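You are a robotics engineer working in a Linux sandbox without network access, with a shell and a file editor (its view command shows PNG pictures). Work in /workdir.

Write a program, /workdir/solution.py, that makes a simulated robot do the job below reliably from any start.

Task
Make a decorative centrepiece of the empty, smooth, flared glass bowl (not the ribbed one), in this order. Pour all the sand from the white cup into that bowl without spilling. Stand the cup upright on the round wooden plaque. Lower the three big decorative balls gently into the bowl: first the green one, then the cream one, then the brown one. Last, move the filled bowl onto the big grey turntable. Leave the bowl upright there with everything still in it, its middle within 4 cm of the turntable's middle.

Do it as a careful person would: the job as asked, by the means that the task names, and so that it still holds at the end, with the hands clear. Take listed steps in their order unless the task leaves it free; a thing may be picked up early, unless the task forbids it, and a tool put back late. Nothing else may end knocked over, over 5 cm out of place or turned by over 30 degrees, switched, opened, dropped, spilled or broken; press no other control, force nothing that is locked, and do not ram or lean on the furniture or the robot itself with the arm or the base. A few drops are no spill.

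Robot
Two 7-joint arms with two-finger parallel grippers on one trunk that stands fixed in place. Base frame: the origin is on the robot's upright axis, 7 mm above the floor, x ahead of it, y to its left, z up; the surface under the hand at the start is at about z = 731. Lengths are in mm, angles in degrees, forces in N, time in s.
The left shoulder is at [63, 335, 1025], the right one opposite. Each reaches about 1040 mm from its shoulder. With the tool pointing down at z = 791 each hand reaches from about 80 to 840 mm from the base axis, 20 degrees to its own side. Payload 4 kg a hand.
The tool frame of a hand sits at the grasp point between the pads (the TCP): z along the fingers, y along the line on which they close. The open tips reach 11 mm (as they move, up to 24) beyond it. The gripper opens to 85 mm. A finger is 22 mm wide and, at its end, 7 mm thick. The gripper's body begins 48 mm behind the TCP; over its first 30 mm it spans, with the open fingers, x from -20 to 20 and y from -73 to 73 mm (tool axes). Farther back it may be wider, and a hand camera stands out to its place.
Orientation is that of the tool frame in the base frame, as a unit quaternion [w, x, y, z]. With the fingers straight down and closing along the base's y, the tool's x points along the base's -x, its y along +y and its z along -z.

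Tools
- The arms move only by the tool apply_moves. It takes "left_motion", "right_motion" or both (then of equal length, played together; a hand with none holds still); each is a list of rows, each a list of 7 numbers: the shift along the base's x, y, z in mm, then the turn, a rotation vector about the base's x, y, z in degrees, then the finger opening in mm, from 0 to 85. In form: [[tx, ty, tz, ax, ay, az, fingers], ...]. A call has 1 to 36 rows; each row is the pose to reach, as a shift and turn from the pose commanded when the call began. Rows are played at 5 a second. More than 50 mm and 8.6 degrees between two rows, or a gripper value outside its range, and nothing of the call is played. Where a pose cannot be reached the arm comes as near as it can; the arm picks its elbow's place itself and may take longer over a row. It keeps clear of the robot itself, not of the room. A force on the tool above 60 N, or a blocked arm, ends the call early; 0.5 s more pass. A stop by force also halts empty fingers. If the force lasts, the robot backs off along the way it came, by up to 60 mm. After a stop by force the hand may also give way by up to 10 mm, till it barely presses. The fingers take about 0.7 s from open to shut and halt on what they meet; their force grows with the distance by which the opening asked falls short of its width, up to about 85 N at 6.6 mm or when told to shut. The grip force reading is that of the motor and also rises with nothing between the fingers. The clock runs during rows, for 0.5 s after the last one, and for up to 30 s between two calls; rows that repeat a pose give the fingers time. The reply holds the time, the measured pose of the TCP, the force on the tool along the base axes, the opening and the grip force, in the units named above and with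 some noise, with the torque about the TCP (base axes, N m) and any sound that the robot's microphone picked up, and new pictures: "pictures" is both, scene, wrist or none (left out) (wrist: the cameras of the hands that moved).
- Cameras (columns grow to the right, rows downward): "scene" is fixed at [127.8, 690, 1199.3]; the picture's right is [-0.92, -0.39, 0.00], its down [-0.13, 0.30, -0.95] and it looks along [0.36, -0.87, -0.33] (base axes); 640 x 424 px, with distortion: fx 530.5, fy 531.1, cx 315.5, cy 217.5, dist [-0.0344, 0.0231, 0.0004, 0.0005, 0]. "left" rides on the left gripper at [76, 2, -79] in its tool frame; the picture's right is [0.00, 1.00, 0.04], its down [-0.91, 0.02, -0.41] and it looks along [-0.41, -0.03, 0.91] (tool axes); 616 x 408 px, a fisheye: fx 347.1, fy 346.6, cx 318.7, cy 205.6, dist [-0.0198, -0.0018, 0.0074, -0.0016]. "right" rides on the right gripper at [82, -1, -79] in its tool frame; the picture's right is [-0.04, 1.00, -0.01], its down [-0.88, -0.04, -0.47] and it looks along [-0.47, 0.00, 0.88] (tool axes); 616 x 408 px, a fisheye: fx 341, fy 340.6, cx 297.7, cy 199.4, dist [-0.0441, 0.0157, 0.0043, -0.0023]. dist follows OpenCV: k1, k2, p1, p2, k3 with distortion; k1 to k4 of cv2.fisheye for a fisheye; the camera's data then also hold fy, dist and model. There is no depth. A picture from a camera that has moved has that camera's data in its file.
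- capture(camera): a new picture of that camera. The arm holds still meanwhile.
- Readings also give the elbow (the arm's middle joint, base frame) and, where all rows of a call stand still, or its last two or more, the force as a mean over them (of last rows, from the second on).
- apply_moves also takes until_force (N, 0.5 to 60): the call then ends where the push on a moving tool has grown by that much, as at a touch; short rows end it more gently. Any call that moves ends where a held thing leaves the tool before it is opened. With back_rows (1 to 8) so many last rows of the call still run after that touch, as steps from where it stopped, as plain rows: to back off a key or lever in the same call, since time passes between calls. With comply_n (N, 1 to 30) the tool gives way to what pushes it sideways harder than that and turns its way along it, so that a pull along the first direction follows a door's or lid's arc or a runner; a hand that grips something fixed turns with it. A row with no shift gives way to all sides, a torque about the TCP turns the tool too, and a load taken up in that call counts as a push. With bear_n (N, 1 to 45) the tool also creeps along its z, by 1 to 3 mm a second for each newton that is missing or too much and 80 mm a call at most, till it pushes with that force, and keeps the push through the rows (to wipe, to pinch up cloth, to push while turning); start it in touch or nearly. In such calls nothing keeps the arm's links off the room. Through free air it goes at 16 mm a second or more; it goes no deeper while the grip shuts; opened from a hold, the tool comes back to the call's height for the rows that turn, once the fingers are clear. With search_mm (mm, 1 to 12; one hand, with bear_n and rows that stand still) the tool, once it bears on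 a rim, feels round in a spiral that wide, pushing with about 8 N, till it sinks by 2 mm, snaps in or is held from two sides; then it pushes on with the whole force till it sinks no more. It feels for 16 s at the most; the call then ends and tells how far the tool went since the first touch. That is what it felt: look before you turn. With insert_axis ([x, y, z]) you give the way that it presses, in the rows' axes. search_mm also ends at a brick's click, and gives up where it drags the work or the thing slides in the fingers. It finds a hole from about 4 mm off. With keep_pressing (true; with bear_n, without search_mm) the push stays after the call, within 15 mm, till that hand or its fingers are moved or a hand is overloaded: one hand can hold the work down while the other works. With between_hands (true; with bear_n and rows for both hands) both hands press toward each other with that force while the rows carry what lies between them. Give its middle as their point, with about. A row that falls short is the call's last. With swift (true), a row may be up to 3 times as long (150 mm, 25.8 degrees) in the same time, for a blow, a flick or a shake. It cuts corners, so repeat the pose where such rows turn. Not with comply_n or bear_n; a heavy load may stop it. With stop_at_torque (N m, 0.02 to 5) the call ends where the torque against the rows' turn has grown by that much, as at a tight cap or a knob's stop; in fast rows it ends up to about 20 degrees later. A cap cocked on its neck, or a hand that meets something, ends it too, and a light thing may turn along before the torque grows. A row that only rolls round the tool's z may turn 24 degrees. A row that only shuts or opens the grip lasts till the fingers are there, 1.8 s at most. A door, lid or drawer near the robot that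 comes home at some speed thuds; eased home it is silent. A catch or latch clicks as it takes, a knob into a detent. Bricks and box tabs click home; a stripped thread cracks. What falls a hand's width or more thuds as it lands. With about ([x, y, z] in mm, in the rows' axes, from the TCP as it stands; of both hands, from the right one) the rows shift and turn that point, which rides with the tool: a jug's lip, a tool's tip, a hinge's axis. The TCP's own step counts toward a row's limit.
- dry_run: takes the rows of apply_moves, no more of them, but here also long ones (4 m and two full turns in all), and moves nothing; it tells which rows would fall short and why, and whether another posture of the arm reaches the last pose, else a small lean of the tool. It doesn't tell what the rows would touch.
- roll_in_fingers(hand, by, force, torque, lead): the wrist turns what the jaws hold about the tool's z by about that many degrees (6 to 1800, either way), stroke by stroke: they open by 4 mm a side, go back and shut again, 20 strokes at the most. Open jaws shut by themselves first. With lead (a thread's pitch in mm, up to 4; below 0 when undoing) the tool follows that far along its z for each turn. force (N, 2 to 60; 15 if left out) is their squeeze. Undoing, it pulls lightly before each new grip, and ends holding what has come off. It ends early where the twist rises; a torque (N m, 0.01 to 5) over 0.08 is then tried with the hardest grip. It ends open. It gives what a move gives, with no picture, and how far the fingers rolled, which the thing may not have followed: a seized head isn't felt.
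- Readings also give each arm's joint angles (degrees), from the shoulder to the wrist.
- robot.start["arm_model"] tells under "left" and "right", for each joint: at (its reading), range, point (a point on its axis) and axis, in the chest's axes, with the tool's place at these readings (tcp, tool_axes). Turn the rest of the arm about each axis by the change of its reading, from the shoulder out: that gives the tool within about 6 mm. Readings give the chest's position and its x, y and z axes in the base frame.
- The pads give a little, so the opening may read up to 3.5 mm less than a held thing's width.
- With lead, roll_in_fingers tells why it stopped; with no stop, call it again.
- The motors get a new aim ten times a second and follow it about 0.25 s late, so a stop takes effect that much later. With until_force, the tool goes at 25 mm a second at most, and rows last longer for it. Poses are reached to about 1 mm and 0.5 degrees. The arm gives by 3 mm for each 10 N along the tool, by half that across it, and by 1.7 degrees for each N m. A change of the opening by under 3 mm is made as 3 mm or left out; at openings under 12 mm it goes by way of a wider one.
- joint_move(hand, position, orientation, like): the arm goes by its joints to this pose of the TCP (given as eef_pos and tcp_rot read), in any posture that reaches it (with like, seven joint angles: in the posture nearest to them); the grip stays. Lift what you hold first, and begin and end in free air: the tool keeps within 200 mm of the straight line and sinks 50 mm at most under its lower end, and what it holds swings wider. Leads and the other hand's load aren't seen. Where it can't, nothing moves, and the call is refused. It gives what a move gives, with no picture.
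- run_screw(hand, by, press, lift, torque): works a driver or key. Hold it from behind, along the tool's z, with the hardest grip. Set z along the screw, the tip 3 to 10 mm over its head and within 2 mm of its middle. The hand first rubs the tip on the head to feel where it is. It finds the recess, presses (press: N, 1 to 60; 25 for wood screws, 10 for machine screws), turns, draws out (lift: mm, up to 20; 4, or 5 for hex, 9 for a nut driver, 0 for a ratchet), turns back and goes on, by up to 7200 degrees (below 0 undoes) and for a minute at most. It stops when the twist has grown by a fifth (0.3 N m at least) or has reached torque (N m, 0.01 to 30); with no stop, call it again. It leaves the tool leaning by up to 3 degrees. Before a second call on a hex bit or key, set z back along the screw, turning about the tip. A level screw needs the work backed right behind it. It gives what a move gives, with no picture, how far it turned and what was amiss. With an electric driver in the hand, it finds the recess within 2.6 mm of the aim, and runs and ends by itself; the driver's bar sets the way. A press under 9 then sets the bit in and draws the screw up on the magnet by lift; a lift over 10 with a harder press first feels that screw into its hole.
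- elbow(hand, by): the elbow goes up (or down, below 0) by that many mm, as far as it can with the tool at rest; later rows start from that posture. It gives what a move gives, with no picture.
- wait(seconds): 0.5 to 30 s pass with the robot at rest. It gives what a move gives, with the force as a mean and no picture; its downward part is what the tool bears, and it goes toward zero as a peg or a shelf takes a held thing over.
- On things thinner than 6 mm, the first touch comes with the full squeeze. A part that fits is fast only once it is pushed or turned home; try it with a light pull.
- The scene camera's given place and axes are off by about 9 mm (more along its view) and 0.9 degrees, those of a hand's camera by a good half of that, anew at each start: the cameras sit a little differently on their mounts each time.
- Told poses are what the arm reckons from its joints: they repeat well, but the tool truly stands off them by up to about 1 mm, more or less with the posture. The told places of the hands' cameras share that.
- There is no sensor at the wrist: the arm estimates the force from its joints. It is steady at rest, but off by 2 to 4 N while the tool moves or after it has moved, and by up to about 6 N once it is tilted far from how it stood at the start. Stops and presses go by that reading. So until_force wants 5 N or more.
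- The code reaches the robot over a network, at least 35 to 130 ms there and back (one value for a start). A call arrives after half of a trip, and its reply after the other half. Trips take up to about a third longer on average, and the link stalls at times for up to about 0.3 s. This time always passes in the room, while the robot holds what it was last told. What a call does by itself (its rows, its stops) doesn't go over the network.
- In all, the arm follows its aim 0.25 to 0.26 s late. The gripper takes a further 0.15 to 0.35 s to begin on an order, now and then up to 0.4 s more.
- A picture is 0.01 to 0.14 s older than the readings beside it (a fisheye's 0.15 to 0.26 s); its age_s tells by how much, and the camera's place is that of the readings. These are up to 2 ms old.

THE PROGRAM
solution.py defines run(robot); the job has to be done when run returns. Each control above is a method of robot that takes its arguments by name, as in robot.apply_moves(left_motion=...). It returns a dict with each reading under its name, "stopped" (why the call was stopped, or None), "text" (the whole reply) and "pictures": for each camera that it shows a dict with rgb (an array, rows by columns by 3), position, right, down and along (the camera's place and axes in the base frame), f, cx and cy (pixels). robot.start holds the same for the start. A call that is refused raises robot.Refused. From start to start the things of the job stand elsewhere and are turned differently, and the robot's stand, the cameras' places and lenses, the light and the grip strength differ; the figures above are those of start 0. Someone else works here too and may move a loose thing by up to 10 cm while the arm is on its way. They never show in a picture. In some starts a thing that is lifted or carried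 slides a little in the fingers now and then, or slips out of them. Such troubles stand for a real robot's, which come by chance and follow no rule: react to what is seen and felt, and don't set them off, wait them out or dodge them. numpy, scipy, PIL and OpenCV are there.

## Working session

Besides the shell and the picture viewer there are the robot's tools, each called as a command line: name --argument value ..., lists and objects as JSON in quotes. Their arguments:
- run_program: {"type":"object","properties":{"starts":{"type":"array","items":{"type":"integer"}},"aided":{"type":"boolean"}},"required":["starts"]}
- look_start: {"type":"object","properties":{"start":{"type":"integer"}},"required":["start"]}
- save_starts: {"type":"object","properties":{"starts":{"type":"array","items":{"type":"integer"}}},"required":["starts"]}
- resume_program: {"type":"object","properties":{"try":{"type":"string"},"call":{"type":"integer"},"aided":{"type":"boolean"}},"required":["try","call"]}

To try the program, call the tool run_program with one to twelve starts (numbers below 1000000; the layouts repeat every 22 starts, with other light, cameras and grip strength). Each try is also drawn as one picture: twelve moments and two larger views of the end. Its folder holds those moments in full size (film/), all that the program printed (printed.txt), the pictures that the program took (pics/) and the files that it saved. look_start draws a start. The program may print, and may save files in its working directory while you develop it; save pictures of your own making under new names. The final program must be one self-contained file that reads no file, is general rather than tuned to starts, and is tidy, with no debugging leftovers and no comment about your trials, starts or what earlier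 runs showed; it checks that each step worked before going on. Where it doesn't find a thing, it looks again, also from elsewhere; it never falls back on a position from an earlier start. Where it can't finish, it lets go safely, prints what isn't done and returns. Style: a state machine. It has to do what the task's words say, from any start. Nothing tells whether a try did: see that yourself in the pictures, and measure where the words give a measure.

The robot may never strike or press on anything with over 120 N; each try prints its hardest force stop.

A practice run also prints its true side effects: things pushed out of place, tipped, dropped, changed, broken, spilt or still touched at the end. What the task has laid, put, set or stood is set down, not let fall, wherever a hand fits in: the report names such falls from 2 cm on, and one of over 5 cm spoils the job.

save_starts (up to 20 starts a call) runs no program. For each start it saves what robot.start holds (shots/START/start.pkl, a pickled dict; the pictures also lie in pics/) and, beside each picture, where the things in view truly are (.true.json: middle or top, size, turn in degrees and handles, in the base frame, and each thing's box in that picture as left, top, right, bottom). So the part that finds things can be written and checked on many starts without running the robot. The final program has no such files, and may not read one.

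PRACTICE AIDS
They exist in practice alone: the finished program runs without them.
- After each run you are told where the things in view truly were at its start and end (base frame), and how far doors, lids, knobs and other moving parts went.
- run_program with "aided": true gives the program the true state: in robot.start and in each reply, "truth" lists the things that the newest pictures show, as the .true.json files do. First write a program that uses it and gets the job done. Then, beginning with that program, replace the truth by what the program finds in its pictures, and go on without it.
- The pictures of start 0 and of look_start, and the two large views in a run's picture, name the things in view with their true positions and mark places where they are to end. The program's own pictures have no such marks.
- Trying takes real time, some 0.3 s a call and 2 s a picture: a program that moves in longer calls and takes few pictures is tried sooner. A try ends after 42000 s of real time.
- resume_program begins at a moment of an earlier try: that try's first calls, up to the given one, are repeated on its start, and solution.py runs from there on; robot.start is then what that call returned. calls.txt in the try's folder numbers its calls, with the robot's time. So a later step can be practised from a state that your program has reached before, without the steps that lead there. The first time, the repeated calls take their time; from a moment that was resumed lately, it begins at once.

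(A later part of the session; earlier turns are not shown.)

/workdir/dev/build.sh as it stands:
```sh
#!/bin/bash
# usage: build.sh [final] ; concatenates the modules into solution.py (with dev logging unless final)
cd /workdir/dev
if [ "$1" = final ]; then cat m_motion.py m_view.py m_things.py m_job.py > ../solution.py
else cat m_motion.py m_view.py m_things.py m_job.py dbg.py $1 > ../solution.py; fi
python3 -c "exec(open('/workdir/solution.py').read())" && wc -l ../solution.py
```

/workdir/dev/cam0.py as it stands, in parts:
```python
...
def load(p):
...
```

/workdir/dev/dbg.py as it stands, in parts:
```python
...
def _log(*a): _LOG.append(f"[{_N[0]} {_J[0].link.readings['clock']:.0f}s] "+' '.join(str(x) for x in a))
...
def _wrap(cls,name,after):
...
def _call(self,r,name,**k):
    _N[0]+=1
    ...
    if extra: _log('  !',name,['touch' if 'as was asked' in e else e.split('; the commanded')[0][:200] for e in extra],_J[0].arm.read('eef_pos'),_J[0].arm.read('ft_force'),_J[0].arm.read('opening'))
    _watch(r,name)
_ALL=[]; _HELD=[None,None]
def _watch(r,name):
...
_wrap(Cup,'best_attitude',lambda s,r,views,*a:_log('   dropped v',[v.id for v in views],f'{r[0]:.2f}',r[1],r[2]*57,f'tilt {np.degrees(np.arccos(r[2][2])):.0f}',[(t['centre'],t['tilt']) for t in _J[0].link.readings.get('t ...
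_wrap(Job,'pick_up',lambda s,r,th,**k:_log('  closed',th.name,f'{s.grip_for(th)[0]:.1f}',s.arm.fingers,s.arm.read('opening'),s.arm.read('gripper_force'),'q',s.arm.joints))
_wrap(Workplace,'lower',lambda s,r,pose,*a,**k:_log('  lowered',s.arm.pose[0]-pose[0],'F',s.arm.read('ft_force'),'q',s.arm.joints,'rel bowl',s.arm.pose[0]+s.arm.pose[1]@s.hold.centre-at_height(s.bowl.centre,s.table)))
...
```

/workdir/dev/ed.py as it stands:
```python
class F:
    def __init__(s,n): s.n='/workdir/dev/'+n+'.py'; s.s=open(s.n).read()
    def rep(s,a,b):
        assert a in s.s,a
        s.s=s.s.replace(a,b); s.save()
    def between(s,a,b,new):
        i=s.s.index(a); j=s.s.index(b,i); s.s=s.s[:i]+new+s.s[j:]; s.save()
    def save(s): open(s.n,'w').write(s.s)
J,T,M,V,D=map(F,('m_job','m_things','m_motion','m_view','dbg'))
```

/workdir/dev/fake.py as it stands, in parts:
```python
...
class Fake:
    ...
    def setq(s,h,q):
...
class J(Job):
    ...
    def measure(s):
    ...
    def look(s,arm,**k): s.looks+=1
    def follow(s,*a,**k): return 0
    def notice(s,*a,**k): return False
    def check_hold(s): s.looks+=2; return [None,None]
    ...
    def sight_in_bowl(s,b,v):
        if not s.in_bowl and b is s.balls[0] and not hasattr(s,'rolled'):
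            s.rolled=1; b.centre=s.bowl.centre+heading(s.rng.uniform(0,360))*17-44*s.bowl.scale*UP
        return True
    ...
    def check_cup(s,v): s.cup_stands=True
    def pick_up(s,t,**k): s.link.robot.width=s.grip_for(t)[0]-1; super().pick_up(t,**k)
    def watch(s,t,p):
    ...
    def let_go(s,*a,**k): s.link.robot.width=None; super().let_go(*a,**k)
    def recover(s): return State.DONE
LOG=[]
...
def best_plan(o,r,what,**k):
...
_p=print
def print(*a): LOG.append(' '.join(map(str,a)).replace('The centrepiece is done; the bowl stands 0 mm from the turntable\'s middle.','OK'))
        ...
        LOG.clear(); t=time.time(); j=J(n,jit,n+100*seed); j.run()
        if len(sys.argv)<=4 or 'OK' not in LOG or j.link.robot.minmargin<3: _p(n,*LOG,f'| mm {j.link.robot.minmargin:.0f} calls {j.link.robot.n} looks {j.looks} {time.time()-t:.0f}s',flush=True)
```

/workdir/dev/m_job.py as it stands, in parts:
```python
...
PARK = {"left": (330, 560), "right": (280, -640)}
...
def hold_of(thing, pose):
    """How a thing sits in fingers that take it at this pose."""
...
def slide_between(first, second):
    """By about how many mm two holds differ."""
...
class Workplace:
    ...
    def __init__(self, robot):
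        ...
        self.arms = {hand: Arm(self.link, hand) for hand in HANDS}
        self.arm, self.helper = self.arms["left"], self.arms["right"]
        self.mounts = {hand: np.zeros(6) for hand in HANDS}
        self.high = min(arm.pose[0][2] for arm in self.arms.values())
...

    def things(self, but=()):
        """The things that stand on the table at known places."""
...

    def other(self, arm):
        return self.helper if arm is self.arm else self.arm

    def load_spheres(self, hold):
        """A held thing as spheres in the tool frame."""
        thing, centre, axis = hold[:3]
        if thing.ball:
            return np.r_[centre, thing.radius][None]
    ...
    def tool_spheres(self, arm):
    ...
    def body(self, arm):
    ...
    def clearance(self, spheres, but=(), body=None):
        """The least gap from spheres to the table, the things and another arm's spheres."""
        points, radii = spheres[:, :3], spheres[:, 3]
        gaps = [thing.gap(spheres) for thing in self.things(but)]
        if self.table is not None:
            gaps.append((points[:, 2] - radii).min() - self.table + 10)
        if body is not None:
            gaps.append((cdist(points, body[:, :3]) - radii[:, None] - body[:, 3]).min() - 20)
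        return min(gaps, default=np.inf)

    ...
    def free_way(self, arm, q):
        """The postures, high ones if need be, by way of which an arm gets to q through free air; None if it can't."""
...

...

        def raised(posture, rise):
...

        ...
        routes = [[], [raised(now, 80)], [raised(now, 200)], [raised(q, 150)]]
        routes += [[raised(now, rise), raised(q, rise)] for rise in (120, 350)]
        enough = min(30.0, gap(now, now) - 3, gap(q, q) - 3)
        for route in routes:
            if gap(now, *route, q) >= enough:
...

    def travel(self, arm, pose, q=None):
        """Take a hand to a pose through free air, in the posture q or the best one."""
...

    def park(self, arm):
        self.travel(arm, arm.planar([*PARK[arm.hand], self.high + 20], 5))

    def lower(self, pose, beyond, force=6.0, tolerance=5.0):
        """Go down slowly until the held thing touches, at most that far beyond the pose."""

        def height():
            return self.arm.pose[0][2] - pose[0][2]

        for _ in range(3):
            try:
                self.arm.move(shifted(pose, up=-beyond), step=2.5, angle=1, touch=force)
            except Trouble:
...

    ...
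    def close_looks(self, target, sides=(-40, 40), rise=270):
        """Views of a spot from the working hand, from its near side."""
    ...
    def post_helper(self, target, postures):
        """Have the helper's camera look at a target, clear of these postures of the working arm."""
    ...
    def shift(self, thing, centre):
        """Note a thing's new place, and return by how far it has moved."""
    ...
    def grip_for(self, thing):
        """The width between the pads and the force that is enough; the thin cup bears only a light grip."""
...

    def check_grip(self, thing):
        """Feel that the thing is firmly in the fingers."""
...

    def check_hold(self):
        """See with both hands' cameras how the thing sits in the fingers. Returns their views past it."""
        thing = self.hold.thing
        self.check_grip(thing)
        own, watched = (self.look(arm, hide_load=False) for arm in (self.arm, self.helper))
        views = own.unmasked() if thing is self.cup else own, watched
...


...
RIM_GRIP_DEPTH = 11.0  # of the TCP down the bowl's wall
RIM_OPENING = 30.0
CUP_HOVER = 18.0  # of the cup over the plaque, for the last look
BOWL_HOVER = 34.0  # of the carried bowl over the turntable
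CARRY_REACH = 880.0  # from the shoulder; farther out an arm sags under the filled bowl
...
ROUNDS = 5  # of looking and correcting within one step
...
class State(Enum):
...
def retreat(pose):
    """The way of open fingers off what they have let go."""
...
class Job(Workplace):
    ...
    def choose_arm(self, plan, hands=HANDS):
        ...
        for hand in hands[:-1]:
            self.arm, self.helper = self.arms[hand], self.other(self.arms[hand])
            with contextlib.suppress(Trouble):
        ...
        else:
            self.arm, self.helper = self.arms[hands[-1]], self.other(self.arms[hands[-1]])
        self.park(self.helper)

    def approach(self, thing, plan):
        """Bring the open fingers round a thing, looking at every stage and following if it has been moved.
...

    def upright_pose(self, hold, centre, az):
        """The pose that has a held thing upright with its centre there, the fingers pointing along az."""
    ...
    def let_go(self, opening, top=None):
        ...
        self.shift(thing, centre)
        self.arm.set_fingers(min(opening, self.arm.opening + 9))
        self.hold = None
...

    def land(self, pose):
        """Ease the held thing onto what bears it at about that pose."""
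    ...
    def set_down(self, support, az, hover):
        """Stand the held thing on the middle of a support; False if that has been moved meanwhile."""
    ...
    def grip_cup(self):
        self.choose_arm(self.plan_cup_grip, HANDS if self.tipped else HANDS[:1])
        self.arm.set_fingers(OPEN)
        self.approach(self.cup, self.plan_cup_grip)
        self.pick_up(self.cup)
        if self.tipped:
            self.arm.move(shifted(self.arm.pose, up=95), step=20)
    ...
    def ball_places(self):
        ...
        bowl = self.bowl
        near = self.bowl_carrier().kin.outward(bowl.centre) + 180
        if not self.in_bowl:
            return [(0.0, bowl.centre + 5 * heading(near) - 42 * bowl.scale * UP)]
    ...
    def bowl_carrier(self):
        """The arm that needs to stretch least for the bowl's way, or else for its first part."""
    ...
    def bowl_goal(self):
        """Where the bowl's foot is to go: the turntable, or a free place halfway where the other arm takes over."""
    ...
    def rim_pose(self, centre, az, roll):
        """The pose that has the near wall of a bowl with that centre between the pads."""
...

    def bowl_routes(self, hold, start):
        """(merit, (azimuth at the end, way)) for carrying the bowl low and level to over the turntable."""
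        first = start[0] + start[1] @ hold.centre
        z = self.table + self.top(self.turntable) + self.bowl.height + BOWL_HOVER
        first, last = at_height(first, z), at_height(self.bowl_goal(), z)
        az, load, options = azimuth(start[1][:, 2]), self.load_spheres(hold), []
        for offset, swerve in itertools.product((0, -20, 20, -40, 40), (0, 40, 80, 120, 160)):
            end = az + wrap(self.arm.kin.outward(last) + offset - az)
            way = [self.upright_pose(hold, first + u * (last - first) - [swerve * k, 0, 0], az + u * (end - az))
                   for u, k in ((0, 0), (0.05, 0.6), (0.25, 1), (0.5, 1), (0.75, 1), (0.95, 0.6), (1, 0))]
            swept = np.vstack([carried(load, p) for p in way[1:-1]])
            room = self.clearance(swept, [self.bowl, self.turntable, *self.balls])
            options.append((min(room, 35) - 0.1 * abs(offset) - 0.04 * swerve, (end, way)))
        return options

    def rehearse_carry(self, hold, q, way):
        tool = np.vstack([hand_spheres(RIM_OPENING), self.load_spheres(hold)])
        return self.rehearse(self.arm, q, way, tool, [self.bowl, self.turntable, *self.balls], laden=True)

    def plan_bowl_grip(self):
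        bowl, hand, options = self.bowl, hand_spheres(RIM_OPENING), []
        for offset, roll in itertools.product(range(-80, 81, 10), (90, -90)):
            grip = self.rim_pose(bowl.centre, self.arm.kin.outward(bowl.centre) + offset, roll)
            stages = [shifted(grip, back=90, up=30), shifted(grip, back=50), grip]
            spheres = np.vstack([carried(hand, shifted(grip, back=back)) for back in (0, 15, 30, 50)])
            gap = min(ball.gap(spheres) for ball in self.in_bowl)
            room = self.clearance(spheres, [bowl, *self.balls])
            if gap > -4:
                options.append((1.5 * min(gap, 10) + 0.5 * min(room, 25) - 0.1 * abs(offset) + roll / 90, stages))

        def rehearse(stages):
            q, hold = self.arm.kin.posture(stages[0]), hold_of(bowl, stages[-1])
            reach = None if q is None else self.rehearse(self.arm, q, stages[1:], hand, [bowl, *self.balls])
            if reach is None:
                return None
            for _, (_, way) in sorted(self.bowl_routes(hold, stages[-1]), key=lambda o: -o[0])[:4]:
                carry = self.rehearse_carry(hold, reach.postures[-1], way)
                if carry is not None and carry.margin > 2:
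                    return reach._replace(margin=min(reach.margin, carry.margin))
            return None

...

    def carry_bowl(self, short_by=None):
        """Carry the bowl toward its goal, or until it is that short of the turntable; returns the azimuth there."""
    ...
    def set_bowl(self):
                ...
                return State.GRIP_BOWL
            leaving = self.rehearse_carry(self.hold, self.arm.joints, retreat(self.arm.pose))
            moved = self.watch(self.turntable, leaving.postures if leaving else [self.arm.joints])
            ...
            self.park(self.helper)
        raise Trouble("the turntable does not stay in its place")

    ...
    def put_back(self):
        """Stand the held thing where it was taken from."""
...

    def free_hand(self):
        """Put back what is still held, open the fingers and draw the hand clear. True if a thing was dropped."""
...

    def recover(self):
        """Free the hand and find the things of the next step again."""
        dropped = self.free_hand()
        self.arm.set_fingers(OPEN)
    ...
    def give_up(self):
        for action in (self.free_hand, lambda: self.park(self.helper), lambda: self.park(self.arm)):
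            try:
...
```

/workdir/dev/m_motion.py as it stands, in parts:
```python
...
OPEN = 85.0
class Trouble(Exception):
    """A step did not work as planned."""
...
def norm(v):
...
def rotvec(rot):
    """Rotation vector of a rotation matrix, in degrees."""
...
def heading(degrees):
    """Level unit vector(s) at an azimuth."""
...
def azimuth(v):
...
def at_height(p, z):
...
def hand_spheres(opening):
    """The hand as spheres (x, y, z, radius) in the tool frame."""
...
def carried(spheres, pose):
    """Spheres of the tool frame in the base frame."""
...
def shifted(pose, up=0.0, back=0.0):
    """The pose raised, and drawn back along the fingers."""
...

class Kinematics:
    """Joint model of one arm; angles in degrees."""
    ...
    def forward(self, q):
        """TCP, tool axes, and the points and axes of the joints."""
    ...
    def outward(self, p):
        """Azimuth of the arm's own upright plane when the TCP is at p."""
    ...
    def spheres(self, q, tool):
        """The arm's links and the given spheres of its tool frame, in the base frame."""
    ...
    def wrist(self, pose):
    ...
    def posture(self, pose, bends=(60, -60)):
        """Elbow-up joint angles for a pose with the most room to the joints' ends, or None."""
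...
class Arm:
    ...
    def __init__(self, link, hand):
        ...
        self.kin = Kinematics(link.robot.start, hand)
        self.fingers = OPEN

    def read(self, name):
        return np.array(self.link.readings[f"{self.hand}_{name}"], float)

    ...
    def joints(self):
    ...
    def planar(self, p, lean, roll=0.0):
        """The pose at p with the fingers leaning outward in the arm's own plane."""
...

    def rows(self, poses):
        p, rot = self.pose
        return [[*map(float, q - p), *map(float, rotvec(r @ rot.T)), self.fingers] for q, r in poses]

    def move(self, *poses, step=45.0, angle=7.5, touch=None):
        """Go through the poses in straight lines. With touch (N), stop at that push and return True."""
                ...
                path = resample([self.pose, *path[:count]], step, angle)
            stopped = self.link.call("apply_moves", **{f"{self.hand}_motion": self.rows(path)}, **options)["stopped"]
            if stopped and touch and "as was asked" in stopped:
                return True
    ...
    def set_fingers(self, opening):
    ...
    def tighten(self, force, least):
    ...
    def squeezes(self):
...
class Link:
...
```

resume_program --try "042_start1022" --call 222 --aided true

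```text
start 1022: the program ran to its end; ended at 423 s after 2 calls; force stops 0; side effects: foot ball was pushed out of place; flared bowl is still touched; picture: runs/044_start1022/film.png
truly, at the start (base frame, mm): sand cup middle [615.0, 269.0, 847.0], turned -105.0 degrees; flared bowl middle [804.0, 61.0, 852.0], turned -96.0 degrees; round wooden plaque middle [417.0, -363.0, 809.0], turned 50.0 degrees; decorative ball middle [601.0, 119.0, 838.0], turned 50.0 degrees; decorative ball middle [458.0, 70.0, 838.0], turned 35.0 degrees; decorative ball middle [461.0, -75.0, 838.0], turned -20.0 degrees; turntable top [756.0, -286.0, 831.0], turned -96.0 degrees
truly, at the end (base frame, mm): sand cup middle [418.0, -366.0, 860.0], turned -132.0 degrees; flared bowl middle [748.0, -108.0, 904.0], turned -106.0 degrees; round wooden plaque middle [417.0, -363.0, 809.0], turned 50.0 degrees; decorative ball middle [754.0, -127.0, 905.0], turned 42.0 degrees; decorative ball middle [747.0, -67.0, 945.0], turned -9.0 degrees; decorative ball middle [1179.0, -38.0, 839.0], turned 175.0 degrees; turntable top [756.0, -286.0, 831.0], turned -96.0 degrees; turntable plate middle [756.0, -286.0, 826.0], turned to 0.0 degrees (shut 0.0, open 360.0); painting turntable middle [756.0, -286.0, 811.0], turned -96.0 degrees; black can trigger middle [926.0, 173.0, 1014.0], turned to -0.0 degrees (shut 0.0, open 17.0); ribbed bowl middle [825.0, 284.0, 849.0], turned -96.0 degrees; small wooden ball middle [817.0, 279.0, 812.0], turned 115.0 degrees; black spray paint can middle [950.0, 152.0, 923.0], turned -40.0 degrees; small wooden ball middle [824.0, 286.0, 812.0], turned -180.0 degrees; bag of wooden balls middle [835.0, 304.0, 820.0], its own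 corners [[761.0, 268.0, 817.0], [823.0, 223.0, 813.0], [903.0, 329.0, 847.0], [840.0, 374.0, 850.0]], 86% lying open; wire stand middle [1001.0, -138.0, 819.0], turned to 0.3 degrees (shut 0.0, open 60.0)
truly, parts that move: black can trigger turns from 0 (shut) to 17 (open) degrees: -0 at the start, -0 to -0 on the way, -0 at the end; turntable plate turns from 0 (shut) to 360 (open) degrees: 0 at the start, 0 to 0 on the way, 0 at the end; wire stand turns from 0 (shut) to 60 (open) degrees: 0.3 at the start, 0.3 to 0.3 on the way, 0.3 at the end
421.0 [ 654.9 -135.7  960.3] [-0.9, 0.3, -9.4] [-0.19, 0.42, -0.08] 4.7 56.9 q [23.0, 26.5, 5.8, 103.2, -4.6, 11.3, -88.8] ql [-7.9, 25.1, -2.1, 83.1, -49.8, 49.6, 29.1] [([748.0, -108.0, 903.0], 2, array([ -1., -39., 106.]))] [[754.0, -127.0, 905.0], [745.0, -68.0, 944.0], [1179.0, -38.0, 839.0]] []
422.2 [ 654.9 -135.3  960.8] [-0.9, 0.2, -9.5] [-0.2, 0.43, -0.07] 4.7 56.5 q [23.1, 26.5, 5.9, 103.1, -4.6, 11.4, -88.8] ql [-7.9, 25.1, -2.1, 83.1, -49.8, 49.6, 29.1] [([748.0, -108.0, 904.0], 2, array([ -1., -40., 105.]))] [[754.0, -127.0, 905.0], [747.0, -67.0, 945.0], [1179.0, -38.0, 839.0]] []
423.4 [ 654.9 -135.3  960.8] [-0.8, 0.3, -9.4] [-0.2, 0.42, -0.1] 4.7 56.4 q [23.1, 26.5, 5.9, 103.1, -4.6, 11.4, -88.8] ql [-7.9, 25.1, -2.1, 83.1, -49.8, 49.6, 29.1] [([748.0, -108.0, 904.0], 1, array([ -1., -40., 105.]))] [[754.0, -127.0, 905.0], [747.0, -67.0, 945.0], [1179.0, -38.0, 839.0]] []
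```

resume_program --try "042_start1020" --call 142 --aided true

```text
start 1020: the program ran to its end; ended at 296 s after 2 calls; force stops 0; side effects: none; picture: runs/045_start1020/film.png
truly, at the start (base frame, mm): sand cup middle [567.0, 251.0, 840.0], turned -110.0 degrees; flared bowl middle [742.0, 49.0, 845.0], turned -94.0 degrees; round wooden plaque middle [377.0, -431.0, 802.0], turned -166.0 degrees; decorative ball middle [546.0, 125.0, 831.0], turned 41.0 degrees; decorative ball middle [368.0, 64.0, 831.0], turned 86.0 degrees; decorative ball middle [427.0, -198.0, 831.0], turned 56.0 degrees; turntable top [707.0, -300.0, 824.0], turned -94.0 degrees
truly, at the end (base frame, mm): sand cup middle [378.0, -423.0, 853.0], turned -127.0 degrees; flared bowl middle [742.0, 49.0, 845.0], turned -94.0 degrees; round wooden plaque middle [377.0, -431.0, 802.0], turned -166.0 degrees; decorative ball middle [546.0, 125.0, 831.0], turned 41.0 degrees; decorative ball middle [368.0, 64.0, 831.0], turned 86.0 degrees; decorative ball middle [427.0, -198.0, 831.0], turned 56.0 degrees; turntable top [707.0, -300.0, 824.0], turned -94.0 degrees; turntable plate middle [707.0, -300.0, 819.0], turned to -0.0 degrees (shut 0.0, open 360.0); sanding block middle [583.0, -626.0, 811.0], turned 14.0 degrees; outlet switch middle [735.0, -585.0, 836.0], turned to 14.0 degrees (shut -14.0, open 14.0)
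truly, parts that move: black can trigger turns from 0 (shut) to 17 (open) degrees: -0 at the start, -0 to -0 on the way, -0 at the end; turntable plate turns from 0 (shut) to 360 (open) degrees: -0 at the start, -0 to -0 on the way, -0 at the end; loaded glue stick slides from 0 (shut) to 106 (open) mm: 31.7 at the start, 31.7 to 31.7 on the way, 31.7 at the end; wire stand turns from 0 (shut) to 60 (open) degrees: 0.3 at the start, 0.3 to 0.3 on the way, 0.3 at the end; glue gun trigger turns from 0 (shut) to 18 (open) degrees: -0 at the start, -0 to -0 on the way, -0 at the end; outlet switch turns from -14 (shut) to 14 (open) degrees: 14 at the start, 14 to 14 on the way, 14 at the end
293.7 [ 381.9 -344.2  973.8] [2.1, 1.2, -4.7] [-0.68, 0.11, -0.62] 83.2 0.0 q [37.3, 31.7, 1.3, 109.7, 41.0, 85.2, -149.0] ql [91.4, -8.5, -5.7, 116.9, 55.4, 48.4, -146.8] [([742.0, 49.0, 845.0], 0, array([-317., -348., -282.]))] [[546.0, 125.0, 831.0], [368.0, 64.0, 831.0], [427.0, -198.0, 831.0]] []
294.8 [ 381.9 -344.2  973.8] [1.9, 1.2, -4.6] [-0.68, 0.09, -0.6] 83.2 0.1 q [37.3, 31.7, 1.3, 109.7, 41.0, 85.2, -149.0] ql [91.4, -8.5, -5.7, 116.9, 55.4, 48.4, -146.8] [([742.0, 49.0, 845.0], 0, array([-317., -348., -282.]))] [[546.0, 125.0, 831.0], [368.0, 64.0, 831.0], [427.0, -198.0, 831.0]] []
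295.9 [ 381.9 -344.2  973.8] [2.1, 1.2, -4.7] [-0.68, 0.1, -0.63] 83.2 0.1 q [37.3, 31.7, 1.3, 109.7, 41.0, 85.2, -149.0] ql [91.4, -8.5, -5.7, 116.9, 55.4, 48.4, -146.8] [([742.0, 49.0, 845.0], 0, array([-317., -348., -282.]))] [[546.0, 125.0, 831.0], [368.0, 64.0, 831.0], [427.0, -198.0, 831.0]] []
```

```bash
cd /workdir; cp solution.py dev/probe.py; dev/build.sh final
```

```text
1960 ../solution.py
```

```bash
cd /workdir/dev; cat > t17.py <<'E'
from fake import *
from fake import _p
j=J(8); j.measure(); R=j.link.robot
R.setq('right',np.array([37.3, 31.7, 1.3, 109.7, 41.0, 85.2, -149.0])); R.setq('left',np.array([91.4, -8.5, -5.7, 116.9, 55.4, 48.4, -146.8])); j.link.call('wait')
L,Rr=j.arms['left'],j.arms['right']; j.arm,j.helper=Rr,L
q=L.kin.posture(L.planar([*PARK['left'],j.high+20],5)); body=j.body(Rr); tool=j.tool_spheres(L)
_p('gaps',[round(j.clearance(L.kin.spheres(u,tool),body=body)) for u in np.linspace(L.joints,q,25)][:8], j.free_way(L,q))
for n in range(22):
    j=J(n); j.measure(); out=[]
    for h,sg in (('left',-1),('right',1)):
        k=j.arms[h].kin; length=norm(k.points[3]-k.points[1])+norm(k.points[5]-k.points[3])
        for c in (j.bowl.centre,j.turntable.centre):
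            c=at_height(c,j.table+j.bowl.height+60)
            ok=[a for a in range(-20,111,5) if norm(k.wrist(j.rim_pose(c,sg*a,90))-k.shoulder)<length-25]
            out.append(max(ok,default=None))
    _p(n,j.bowl.centre.round(),j.turntable.centre[:2].round(),out,None if None in out else min(out[:2])+min(out[2:]))
E
python3 t17.py
```

```text
gaps [56, 23, 1, -11, -8, 6, 35, 61] None
0 [702.  85. 822.] [ 699. -238.] [100, 90, 100, 95] 185
1 [798.  64. 885.] [ 768. -276.] [80, 65, 75, 75] 140
2 [675. -70. 837.] [ 716. -337.] [105, 70, 105, 85] 155
3 [724. 153. 906.] [ 749. -197.] [90, 80, 85, 85] 165
4 [730. 113. 899.] [ 740. -237.] [90, 75, 90, 85] 160
5 [685. 126. 883.] [ 774. -163.] [100, 75, 95, 80] 155
6 [734. 116. 818.] [ 752. -203.] [95, 80, 90, 85] 165
7 [736. 161. 898.] [ 737. -190.] [90, 80, 85, 85] 165
8 [742.  49. 894.] [ 707. -300.] [90, 75, 90, 85] 160
9 [776.  55. 819.] [ 736. -258.] [85, 80, 85, 85] 165
10 [804.  61. 901.] [ 756. -286.] [75, 65, 75, 80] 140
11 [810.  96. 891.] [ 817. -250.] [75, 55, 70, 70] 125
12 [730. 167. 899.] [ 737. -184.] [90, 80, 85, 85] 165
13 [725. 158. 869.] [ 725. -182.] [90, 85, 90, 90] 175
14 [793. 113. 870.] [ 773. -228.] [80, 70, 75, 80] 145
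15 [760. 135. 821.] [ 767. -187.] [90, 80, 85, 85] 165
16 [697.  50. 835.] [ 687. -272.] [100, 85, 100, 95] 180
17 [729.   4. 795.] [ 694. -302.] [95, 80, 95, 95] 175
18 [743. -11. 869.] [ 690. -348.] [90, 75, 90, 85] 160
19 [689. 175. 809.] [ 713. -136.] [100, 95, 95, 100] 190
20 [700.  -7. 822.] [ 681. -269.] [100, 90, 100, 100] 190
21 [698.  54. 800.] [ 679. -256.] [100, 90, 100, 100] 190
```

```bash
cd /workdir/dev; python3 - <<'E'
import glob,pickle,numpy as np,collections
D=collections.defaultdict(list); G=[]
for f in sorted(glob.glob('/workdir/runs/0[34][0-2]_*/views.pkl')):
    d=pickle.load(open(f,'rb')).get('replies',[]); T={}
    for r in d[:40]:
        for t in r.get('truth',[]) or []: T.setdefault(t['name'],t)
    if 'turntable' not in T: continue
    c=np.array(T['turntable']['top'],float); z0=c[2]-27
    for n,t in T.items():
        if 'centre' not in t: continue
        top=t['foot_top_z'][1] if 'foot_top_z' in t else t['centre'][2]+max(t.get('size',[0]))/2
        D[n].append([*(np.array(t['centre'][:2])-c[:2]),top-z0,max(t.get('size',[0])[:2])])
for n,v in D.items():
    v=np.array(v); dist=np.hypot(v[:,0],v[:,1])
    if v[:,2].max()>55 and dist.min()<480: i=dist.argmin(); print(n,len(v),'nearest',v[i].round(),'mean',v.mean(0)[:2].round())
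E
grep -h "inbowl green" ../runs/0[34][0-2]_*/log.txt | awk 'NR%4==1' | sed 's/.*True //; s/ err.*//' | tr '\n' ' '
```

```text
sand cup 28 nearest [-211.  364.   82.   71.] mean [-244.  586.]
flared bowl 28 nearest [ 19. 262.  92. 173.] mean [ 10. 326.]
decorative ball 28 nearest [-180.  266.   65.   64.] mean [-175.  412.]
black can trigger 28 nearest [ 74. 147. 196.   0.] mean [125. 417.]
black spray paint can 28 nearest [ 45. 155. 223.  64.] mean [130. 396.]
glue gun plug 6 nearest [ 107. -253.   60.   34.] mean [ 134. -265.]
loaded glue stick 7 nearest [239. 112.  87.   0.] mean [250. 140.]
glue gun 6 nearest [223. 129. 114. 150.] mean [231. 156.]
[  1.  -18.8  50.1] [  2.  -19.1  49.7] [19.3  4.  53.2] [  0.8 -18.3  49.4] [ -1.8 -20.7  53.6] [  2.4 -22.1  56.5] [  1.9 -19.8  52.6] [ -0.5 -21.   55.6] [ -1.2 -21.2  55. ] [ -7.4 -18.8  53.6] [-18.1  -0.8  49.5] [ -6.7 -16.7  48.5] [ -6.4 -17.   43.9] [ -7.8 -16.6  47.3] [ -9.1 -16.1  48.7] [ -4.1 -17.   46.5] [-11.5 -17.7  54.1] [ -6.4 -17.6  47.7] [ -6.5 -17.   48.8] [ -9.2 -17.5  50.1] [ -3.  -17.3  49.1] [ -8.3 -15.4  46.5] [ -7.4 -17.2  51.1] [-18.   -1.7  47.8] [ -1.  -19.9  53.1] [-10.1 -16.9  53.6] [  0.6 -18.2  48. ] [ -0.2 -19.7  50.6] 
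```

```bash
cd /workdir/dev; mkdir -p ../bak/onehand; cp m_*.py ../bak/onehand/; python3 - <<'E'
from ed import *
M.rep('''        self.fingers = OPEN

    def read(''','''        self.fingers = OPEN
        self.team = [self]  # the arms that move as one with this one, while they hold the same thing

    def read(''')
M.between('    def rows(self, poses):','    def move(self','''    def rows(self, poses):
        p, rot = self.pose
        return [[*map(float, q - p), *map(float, rotvec(r @ rot.T)), self.fingers] for q, r in poses]

''')
M.rep('''            stopped = self.link.call("apply_moves", **{f"{self.hand}_motion": self.rows(path)}, **options)["stopped"]
''','''            motions = {f"{arm.hand}_motion": arm.rows(alongside(arm.pose, self.pose, path)) for arm in self.team}
            stopped = self.link.call("apply_moves", **motions, **options)["stopped"]
''')
M.rep('''class Kinematics:''','''def alongside(pose, start, way):
    """Where a pose goes if it is fixed to a hand that takes this way from that start."""
    return [(p + rot @ start[1].T @ (pose[0] - start[0]), rot @ start[1].T @ pose[1]) for p, rot in way]


def gap_between(spheres, others):
    return (cdist(spheres[:, :3], others[:, :3]) - spheres[:, 3:] - others[:, 3]).min()


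class Kinematics:''')
J.between('        points, radii = spheres[:, :3], spheres[:, 3]\n','        return min(gaps, default=np.inf)','''        gaps = [thing.gap(spheres) for thing in self.things(but)]
        if self.table is not None:
            gaps.append((spheres[:, 2] - spheres[:, 3]).min() - self.table + 10)
        if body is not None:
            gaps.append(gap_between(spheres, body) - 20)
''')
J.rep('''        routes += [[raised(now, rise), raised(q, rise)] for rise in (120, 350)]
''','''        routes += [[raised(now, rise), raised(q, rise)] for rise in (120, 350)]
        routes += [[np.r_[q[0], now[1:]]], [np.r_[now[0], q[1:]]]]  # the shoulder swings round first, or last
''')
J.between('    def park(self, arm):','    def lower(self','''    def park(self, arm):
        """Take an arm aside; if there is no way, the other arm goes first."""
        poses = {a: a.planar([*PARK[a.hand], self.high + 20], 5) for a in (self.other(arm), arm)}
        try:
            self.travel(arm, poses[arm])
        except Trouble:
            if self.hold:
                raise
            for each, pose in poses.items():
                self.travel(each, pose)

''')
J.between('    def check_grip(self, thing):','    def check_hold(self):','''    def check_grip(self, thing, *arms):
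        """Feel that the thing is firmly in the fingers."""
        width, force = self.grip_for(thing)
        for arm in arms:
            arm.tighten(force, least=max(width - (7 if self.hold and thing is self.cup else 10), 0))
            if not arm.squeezes() or arm.opening > width + 6:
                raise Trouble(f"the {thing.name} is not in the {arm.hand} hand's fingers")

''')
J.rep('''        self.check_grip(thing)
        own, watched''','''        self.check_grip(thing, *self.arm.team)
        own, watched''')
J.between('    def approach(self, thing, plan):','    def upright_pose(','''    def approach(self, arm, thing, plan):
        """Bring the open fingers round a thing, looking at every stage and following if it has been moved.

        plan() gives the stages, the last being the grip, and the posture at the first one.
        """
        for _ in range(ROUNDS):
            stages, q = plan()
            planned_for = thing.centre.copy()
            self.travel(arm, stages[0], q)
            for i in range(len(stages)):
                view = self.look(arm)
                moved = self.follow(thing, view, free=0.1)
                drift = thing.centre - planned_for
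                off_plan = norm(drift) > 12 or (i == len(stages) - 1 and moved > 7)
                if off_plan or (i == 0 and self.notice([view], [thing])):
                    if i:
                        arm.move(*stages[i - 1::-1], step=25)
                    break
                p, rot = stages[min(i + 1, len(stages) - 1)]
                if i < len(stages) - 2:
                    arm.move((p + drift, rot), step=30)
                elif norm(p + drift - arm.pose[0]) > 1.5 and arm.move((p + drift, rot), step=5, touch=10):
                    raise Trouble(f"the fingers met something on their way to the {thing.name}")
            else:
                return
        raise Trouble(f"the {thing.name} does not stay in its place")

    def grip(self, arm, thing, plan):
        """Approach a thing and shut the fingers on it."""
        self.arm_opens(arm, thing)
        self.approach(arm, thing, plan)
        width = self.grip_for(thing)[0]
        arm.set_fingers(max(width + 6, 12.5))
        arm.set_fingers(width - 3.5)
        self.check_grip(thing, arm)

    def lift(self, thing, step=8):
        self.hold = hold_of(thing, self.arm.pose)
        self.arm.move(shifted(self.arm.pose, up=25), step=step)
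        self.check_grip(thing, *self.arm.team)

'''.replace('self.arm_opens(arm, thing)','arm.set_fingers(RIM_OPENING if thing is self.bowl else OPEN)'))
J.between('        self.arm.set_fingers(min(opening, self.arm.opening + 9))','    def land(self, pose):','''        team, self.arm.team = self.arm.team, [self.arm]
        for arm in team:
            arm.set_fingers(min(opening, arm.opening + 9))
        self.hold = None
        for arm in team:
            self.draw_back(arm, opening)

    def draw_back(self, arm, opening):
        """Open the fingers that far and draw them clear, as far as the arm can."""
        if opening > arm.fingers:
            arm.set_fingers(opening)
        with contextlib.suppress(FellShort):
            arm.move(*retreat(arm.pose), step=14)

''')
J.rep('''        self.arm.set_fingers(OPEN)
        self.approach(self.cup, self.plan_cup_grip)
        self.pick_up(self.cup)
''','''        self.grip(self.arm, self.cup, self.plan_cup_grip)
        self.lift(self.cup)
''')
J.rep('''        self.arm.set_fingers(OPEN)
        self.approach(ball, self.plan_ball_grip)
        self.pick_up(ball)
''','''        self.grip(self.arm, ball, self.plan_ball_grip)
        self.lift(ball)
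''')
J.rep('''        near = self.bowl_carrier().kin.outward(bowl.centre) + 180
''','''        near = azimuth(-bowl.centre)
''')
J.between('    def bowl_routes(self, hold, start):','    def carry_bowl(self','''    def bowl_routes(self, hold, start):
        """(merit, (azimuth at the end, way)) for carrying the bowl level to over the turntable."""
        first = start[0] + start[1] @ hold.centre
        z = self.table + self.top(self.turntable) + self.bowl.height + BOWL_HOVER
        first, last = at_height(first, z), at_height(self.bowl_goal(), z)
        az, load, options = azimuth(start[1][:, 2]), self.load_spheres(hold), []
        for swing, swerve in itertools.product((0, -20, 20, -40), (0, 40, 80, 120, 160)):
            way = [self.upright_pose(hold, first + u * (last - first) - [swerve * k, 0, 0], az + u * swing)
                   for u, k in ((0, 0), (0.05, 0.6), (0.25, 1), (0.5, 1), (0.75, 1), (0.95, 0.6), (1, 0))]
            swept = np.vstack([carried(load, p) for p in way[1:-1]])
            room = self.clearance(swept, [self.bowl, self.turntable, *self.balls])
            options.append((min(room, 35) - 0.1 * abs(swing) - 0.04 * swerve, (az + swing, way)))
        return sorted(options, key=lambda option: -option[0])

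    def rehearse_carry(self, hold, way, q, helper_q=None):
        """Rehearse the bowl's way from the posture q; given the helper's posture too, with both hands."""
        hand, but = hand_spheres(RIM_OPENING), [self.bowl, self.turntable, *self.balls]
        lead = self.rehearse(self.arm, q, way, np.vstack([hand, self.load_spheres(hold)]), but, laden=True)
        if lead is None or helper_q is None:
            return lead
        beside = alongside(self.helper.kin.forward(helper_q), self.arm.kin.forward(q), way)
        second = self.rehearse(self.helper, helper_q, beside, hand, but, laden=True)
        if second is None:
            return None
        apart = min(gap_between(self.arm.kin.spheres(lead.postures[i], hand),
                                self.helper.kin.spheres(second.postures[i], hand)) for i in (0, -1))
        return lead._replace(margin=min(lead.margin, second.margin),
                             clearance=min(lead.clearance, second.clearance, apart - 30))

    def plan_rim_grip(self, arm):
        """A grip between the balls, well to the arm's own side; the helper's is to go with the working arm's."""
        bowl, hand, options = self.bowl, hand_spheres(RIM_OPENING), []
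        inward = -np.sign(arm.kin.shoulder[1])
        for az, roll in itertools.product(range(-50, 101, 10), (90, -90)):
            grip = self.rim_pose(bowl.centre, inward * az, inward * roll)
            stages = [shifted(grip, back=90, up=30), shifted(grip, back=50), grip]
            spheres = np.vstack([carried(hand, shifted(grip, back=back)) for back in (0, 15, 30, 50)])
            gap = min(ball.gap(spheres) for ball in self.in_bowl)
            room = self.clearance(spheres, [bowl, *self.balls])
            if gap > -4:
                merit = 1.5 * min(gap, 10) + 0.5 * min(room, 25) - 0.2 * abs(az - RIM_SPREAD) + roll / 90
                options.append((merit, stages))

        def rehearse(stages):
            q = arm.kin.posture(stages[0])
            reach = None if q is None else self.rehearse(arm, q, stages[1:], hand, [bowl, *self.balls])
            if reach is None:
                return None
            start, postures = (stages[-1], []) if arm is self.arm else (self.arm.pose, [self.arm.joints])
            hold = hold_of(bowl, start)
            for _, (_, way) in self.bowl_routes(hold, start)[:6]:
                carry = self.rehearse_carry(hold, way, *postures, reach.postures[-1])
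                if carry is not None and carry.margin > 5 and carry.clearance > 5:
                    return reach._replace(margin=min(reach.margin, carry.margin))
            return None

        stages, trial = best_plan(options, rehearse, f"grip the bowl with the {arm.hand} hand")
        return stages, trial.postures[0]

    def plan_carry(self, hold):
        postures = [arm.joints for arm in self.arm.team]
        return best_plan(self.bowl_routes(hold, self.arm.pose),
                         lambda plan: self.rehearse_carry(hold, plan[1], *postures), "carry the bowl")

    def grip_bowl(self):
        """Take the bowl by its rim, with both hands where they reach: in one hand it tips if it slides."""
        self.arm = self.bowl_carrier()
        self.park(self.helper)
        views = self.close_looks(self.turntable.centre, sides=(0,), rise=320)
        self.follow(self.turntable, *views)
        self.notice(views, [self.turntable])
        self.grip(self.arm, self.bowl, lambda: self.plan_rim_grip(self.arm))
        try:
            self.plan_rim_grip(self.helper)
        except Trouble:
            self.post_helper(self.bowl.centre, self.plan_carry(hold_of(self.bowl, self.arm.pose))[1].postures)
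        else:
            self.grip(self.helper, self.bowl, lambda: self.plan_rim_grip(self.helper))
            self.arm.team.append(self.helper)
        self.lift(self.bowl, step=4)
        firm = self.hold
        self.check_hold()
        if slide_between(firm, self.hold) > 11:
            raise Trouble("the bowl has slid toward the finger tips")
        return State.SET_BOWL

''')
J.rep('''        self.arm, self.helper = self.arms["left"], self.arms["right"]
''','''        self.arm = self.arms["left"]  # the one that works
''')
J.rep('''    def other(self, arm):
        return self.helper if arm is self.arm else self.arm
''','''    def other(self, arm):
        return self.arms["right" if arm.hand == "left" else "left"]

    @property
    def helper(self):
        return self.other(self.arm)
''')
J.rep('self.arm, self.helper = self.arms[hand], self.other(self.arms[hand])','self.arm = self.arms[hand]')
J.rep('self.arm, self.helper = self.arms[hands[-1]], self.other(self.arms[hands[-1]])','self.arm = self.arms[hands[-1]]')
J.rep('''RIM_OPENING = 30.0
''','''RIM_OPENING = 30.0
RIM_SPREAD = 60.0  # of each hand round the bowl's rim, from its near side
''')
J.between('            leaving = self.rehearse_carry(','        raise Trouble("the turntable does not','''            if self.helper not in self.arm.team:
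                leaving = self.rehearse_carry(self.hold, retreat(self.arm.pose), self.arm.joints)
                self.post_helper(self.turntable.centre, leaving.postures if leaving else [self.arm.joints])
            if self.set_down(self.turntable, az, BOWL_HOVER):
                self.let_go(RIM_OPENING, top=self.top(self.turntable))
                self.bowl_stands = True
                self.park(self.helper)
                return State.INSPECT
            if self.helper not in self.arm.team:
                self.park(self.helper)
''')
J.between('    def free_hand(self):','    def recover(self):','''    def free_hands(self):
        """Put back what is still held, open the fingers and draw the hands clear. True if a thing was dropped."""
        hold = self.hold
        self.link.call("wait", seconds=1.5)
        if hold and any(arm.squeezes() for arm in self.arm.team):
            self.put_back()
            return False
        if hold:
            p, rot = self.arm.pose
            self.shift(hold.thing, at_height(p + rot @ hold.centre, hold.thing.centre[2]))
        self.hold, self.arm.team = None, [self.arm]
        for arm in (self.helper, self.arm):
            if self.table is not None and arm.pose[0][2] < self.table + 170:
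                self.draw_back(arm, min(max(arm.opening + 12, RIM_OPENING), OPEN))
        return hold is not None

''')
J.rep('self.free_hand()','self.free_hands()'); J.rep('(self.free_hand,','(self.free_hands,'); J.rep('"""Free the hand and','"""Free the hands and')
D.rep('''_wrap(Job,'pick_up',lambda s,r,th,**k:_log('  closed',th.name,f'{s.grip_for(th)[0]:.1f}',s.arm.fingers,s.arm.read('opening'),s.arm.read('gripper_force'),'q',s.arm.joints))''',
'''_wrap(Job,'grip',lambda s,r,a,th,pl:_log('  closed',a.hand,th.name,f'{s.grip_for(th)[0]:.1f}',a.fingers,a.read('opening'),a.read('gripper_force'),'q',a.joints,f'az {azimuth(a.pose[1][:,2]):.0f}'))''')
D.rep('''    _watch(r,name)
_ALL''','''    if name=='apply_moves' and all(a.fingers<1 for a in _J[0].arms.values()): _log('  both',*[f"{a.hand[0]} F{a.read('ft_force').round()} T{norm(a.read('wrist_torque')):.1f} op {a.read('opening')} q{a.joints.round()}" for a in _J[0].arms.values()])
    _watch(r,name)
_ALL''')
K=F('fake')
K.rep('''    def pick_up(s,t,**k): s.link.robot.width=s.grip_for(t)[0]-1; super().pick_up(t,**k)''','''    def grip(s,a,t,pl):
        s.link.robot.width=s.grip_for(t)[0]-1; super().grip(a,t,pl)
        if t is s.bowl: LOG.append(f'B{a.hand[0]}{azimuth(a.pose[1][:,2]):.0f}{"o" if a.pose[1][0,0]>0 else "i"}g{min(b.gap(carried(hand_spheres(30),a.pose)) for b in s.balls):.0f}'+(f'@{[round(azimuth(b.centre-t.centre)) for b in s.balls]}' if a is s.arm else ''))
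    def land(s,p):
        super().land(p)
        if s.hold.thing is s.bowl: LOG.append('B'+' '.join(str(a.joints[2:].round().astype(int).tolist()).replace(' ','') for a in s.arm.team))''')
K.rep('heading(s.rng.uniform(0,360))*17','heading(s.rng.uniform(0,360) if s.rng.uniform()<0.25 else s.rng.normal(-105,15))*19')
K.rep('''        if len(sys.argv)<=4 or''','''        if sys.argv[-1]=='b': _p(n,*[l for l in LOG if l[0] in 'Bm' or l[:2] in ('cb',) or l[:3]=='gbw' or ' ' in l or l=='OK'],f'{time.time()-t:.0f}s',flush=True)
        elif len(sys.argv)<=4 or''')
E
time python3 fake.py 0 'range(22)' 0 b
```

```text
0 gbw:43/61 Br60og11@[-107, 67, -38] gbw:30/31 Bl-40og14 cb:34/34 cb:41/34 B[0,90,-57,47,29] [-22,76,-117,-18,37] OK 4s
1 gbw:53/67 Br60og16@[-93, 65, -40] gbw:49/34 Bl-40og19 cb:49/42 B[-3,69,-43,59,11] [27,54,-37,33,-70] OK 3s
2 gbw:27/27 Br60og10@[-113, 54, -51] gbw:27/31 Bl-40og22 cb:27/26 cb:28/26 B[5,78,-52,60,27] [-41,51,-113,-38,47] OK 3s
3 gbw:60/70 Br60og19@[85, -48, 57] gbw:39/36 Bl-40og23 cb:42/46 cb:53/46 B[-5,78,-45,53,8] [21,73,-40,26,-57] OK 3s
4 gbw:57/70 Br60og16@[-108, 69, -36] gbw:39/36 Bl-40og17 cb:43/46 cb:56/46 B[-3,79,-46,55,12] [25,68,-41,27,-62] OK 4s
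5 gbw:52/67 Br60og14@[-125, 70, -35] gbw:30/34 Bl-40og15 cb:33/42 cb:35/42 B[-1,75,-48,51,7] [21,73,-50,26,-45] OK 4s
6 gbw:60/60 Br60og13@[-78, 69, -36] gbw:36/30 Bl-40og12 cb:43/32 cb:53/32 B[-2,80,-53,47,19] [23,72,-60,21,-40] OK 4s
7 gbw:54/70 Br60og17@[-101, 72, -33] gbw:40/36 Bl-40og15 cb:41/46 cb:45/46 B[-6,82,-45,50,9] [20,77,-43,23,-53] OK 4s
8 gbw:52/70 Br60og16@[-125, 49, -56] gbw:42/36 Bl-40og30 cb:45/46 cb:52/46 B[0,81,-47,59,20] [31,63,-39,30,-71] OK 4s
9 gbw:54/60 Br60og10@[-101, 64, -41] gbw:45/30 Bl-40og15 cb:48/32 cb:53/32 B[-3,81,-50,50,22] [30,66,-57,24,-52] OK 4s
10 gbw:52/70 Br60og16@[-116, 64, -41] gbw:49/36 Bl-40og20 cb:49/46 B[-3,71,-43,61,11] [25,54,-33,34,-73] OK 4s
11 gbw:50/68 Br60og23@[180, -23, 82] gbw:40/35 Bl-40og12 cb:40/44 B[-3,57,-41,62,3] [24,46,-36,38,-69] OK 4s
12 gbw:54/70 Br60og18@[-89, 73, -32] gbw:39/36 Bl-40og15 cb:40/46 cb:44/46 B[-7,82,-45,49,9] [20,77,-44,23,-52] OK 4s
13 gbw:59/67 Br60og16@[-151, -3, 102] gbw:27/40 Bl-20og11 cb:33/26 cb:46/26 B[-6,86,-49,45,14] [51,77,-52,27,-81] OK 4s
14 gbw:59/67 Br60og14@[-120, 53, -52] gbw:50/34 Bl-40og26 cb:51/42 cb:56/42 B[-5,72,-44,53,10] [24,63,-44,28,-58] OK 4s
15 gbw:57/61 Br60og12@[-93, 70, -35] gbw:41/31 Bl-40og12 cb:43/34 cb:48/34 B[-5,77,-49,45,14] [22,72,-60,22,-39] OK 4s
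16 gbw:42/61 Br60og11@[-96, 64, -41] gbw:31/31 Bl-40og16 cb:35/34 cb:42/34 B[1,90,-55,51,30] [-28,72,-114,-25,36] OK 4s
17 gbw:53/57 Br60og8@[-100, 60, -45] gbw:37/29 Bl-40og15 cb:46/28 cb:54/28 B[2,87,-56,51,34] [35,66,-61,24,-56] OK 4s
18 gbw:50/67 Br60og14@[-122, 59, -46] gbw:44/34 Bl-40og22 cb:48/42 cb:50/42 B[1,81,-48,61,26] [36,56,-42,32,-77] OK 4s
19 gbw:22/36 Bl-30og14@[-90, 74, -31] gbw:27/59 Br60og10 cb:28/23 cb:34/23 B[5,89,46,3,-144] [-6,91,-59,37,24] OK 4s
20 gbw:26/28 Br60og9@[-87, 59, 179] gbw:26/10 Bl-50og2 cb:26/40 B[1,92,-57,50,33] [-31,73,-122,-19,56] OK 5s
21 gbw:48/57 Br60og11@[-82, 64, -41] gbw:30/29 Bl-40og13 cb:37/28 cb:48/28 B[2,94,-61,47,36] [-21,76,-109,-18,27] OK 4s
real	1m23.820s
user	1m22.933s
sys	0m0.187s
```

```bash
cd /workdir/dev; sed -i 's/^RIM_SPREAD = 60.0/RIM_SPREAD = 70.0/' m_job.py; sed -i 's/j.arm,j.helper=Rr,L/j.arm=Rr/; s/^for n in range(22)/for n in []/' t17.py; python3 t17.py; python3 fake.py 100 'range(22)' 1 q; ./build.sh
```

```text
gaps [56, 23, 1, -11, -8, 6, 35, 61] [array([91.4,  2.7,  0. , 75.5, -0. , 96.8,  0.2])]
2102 ../solution.py
```

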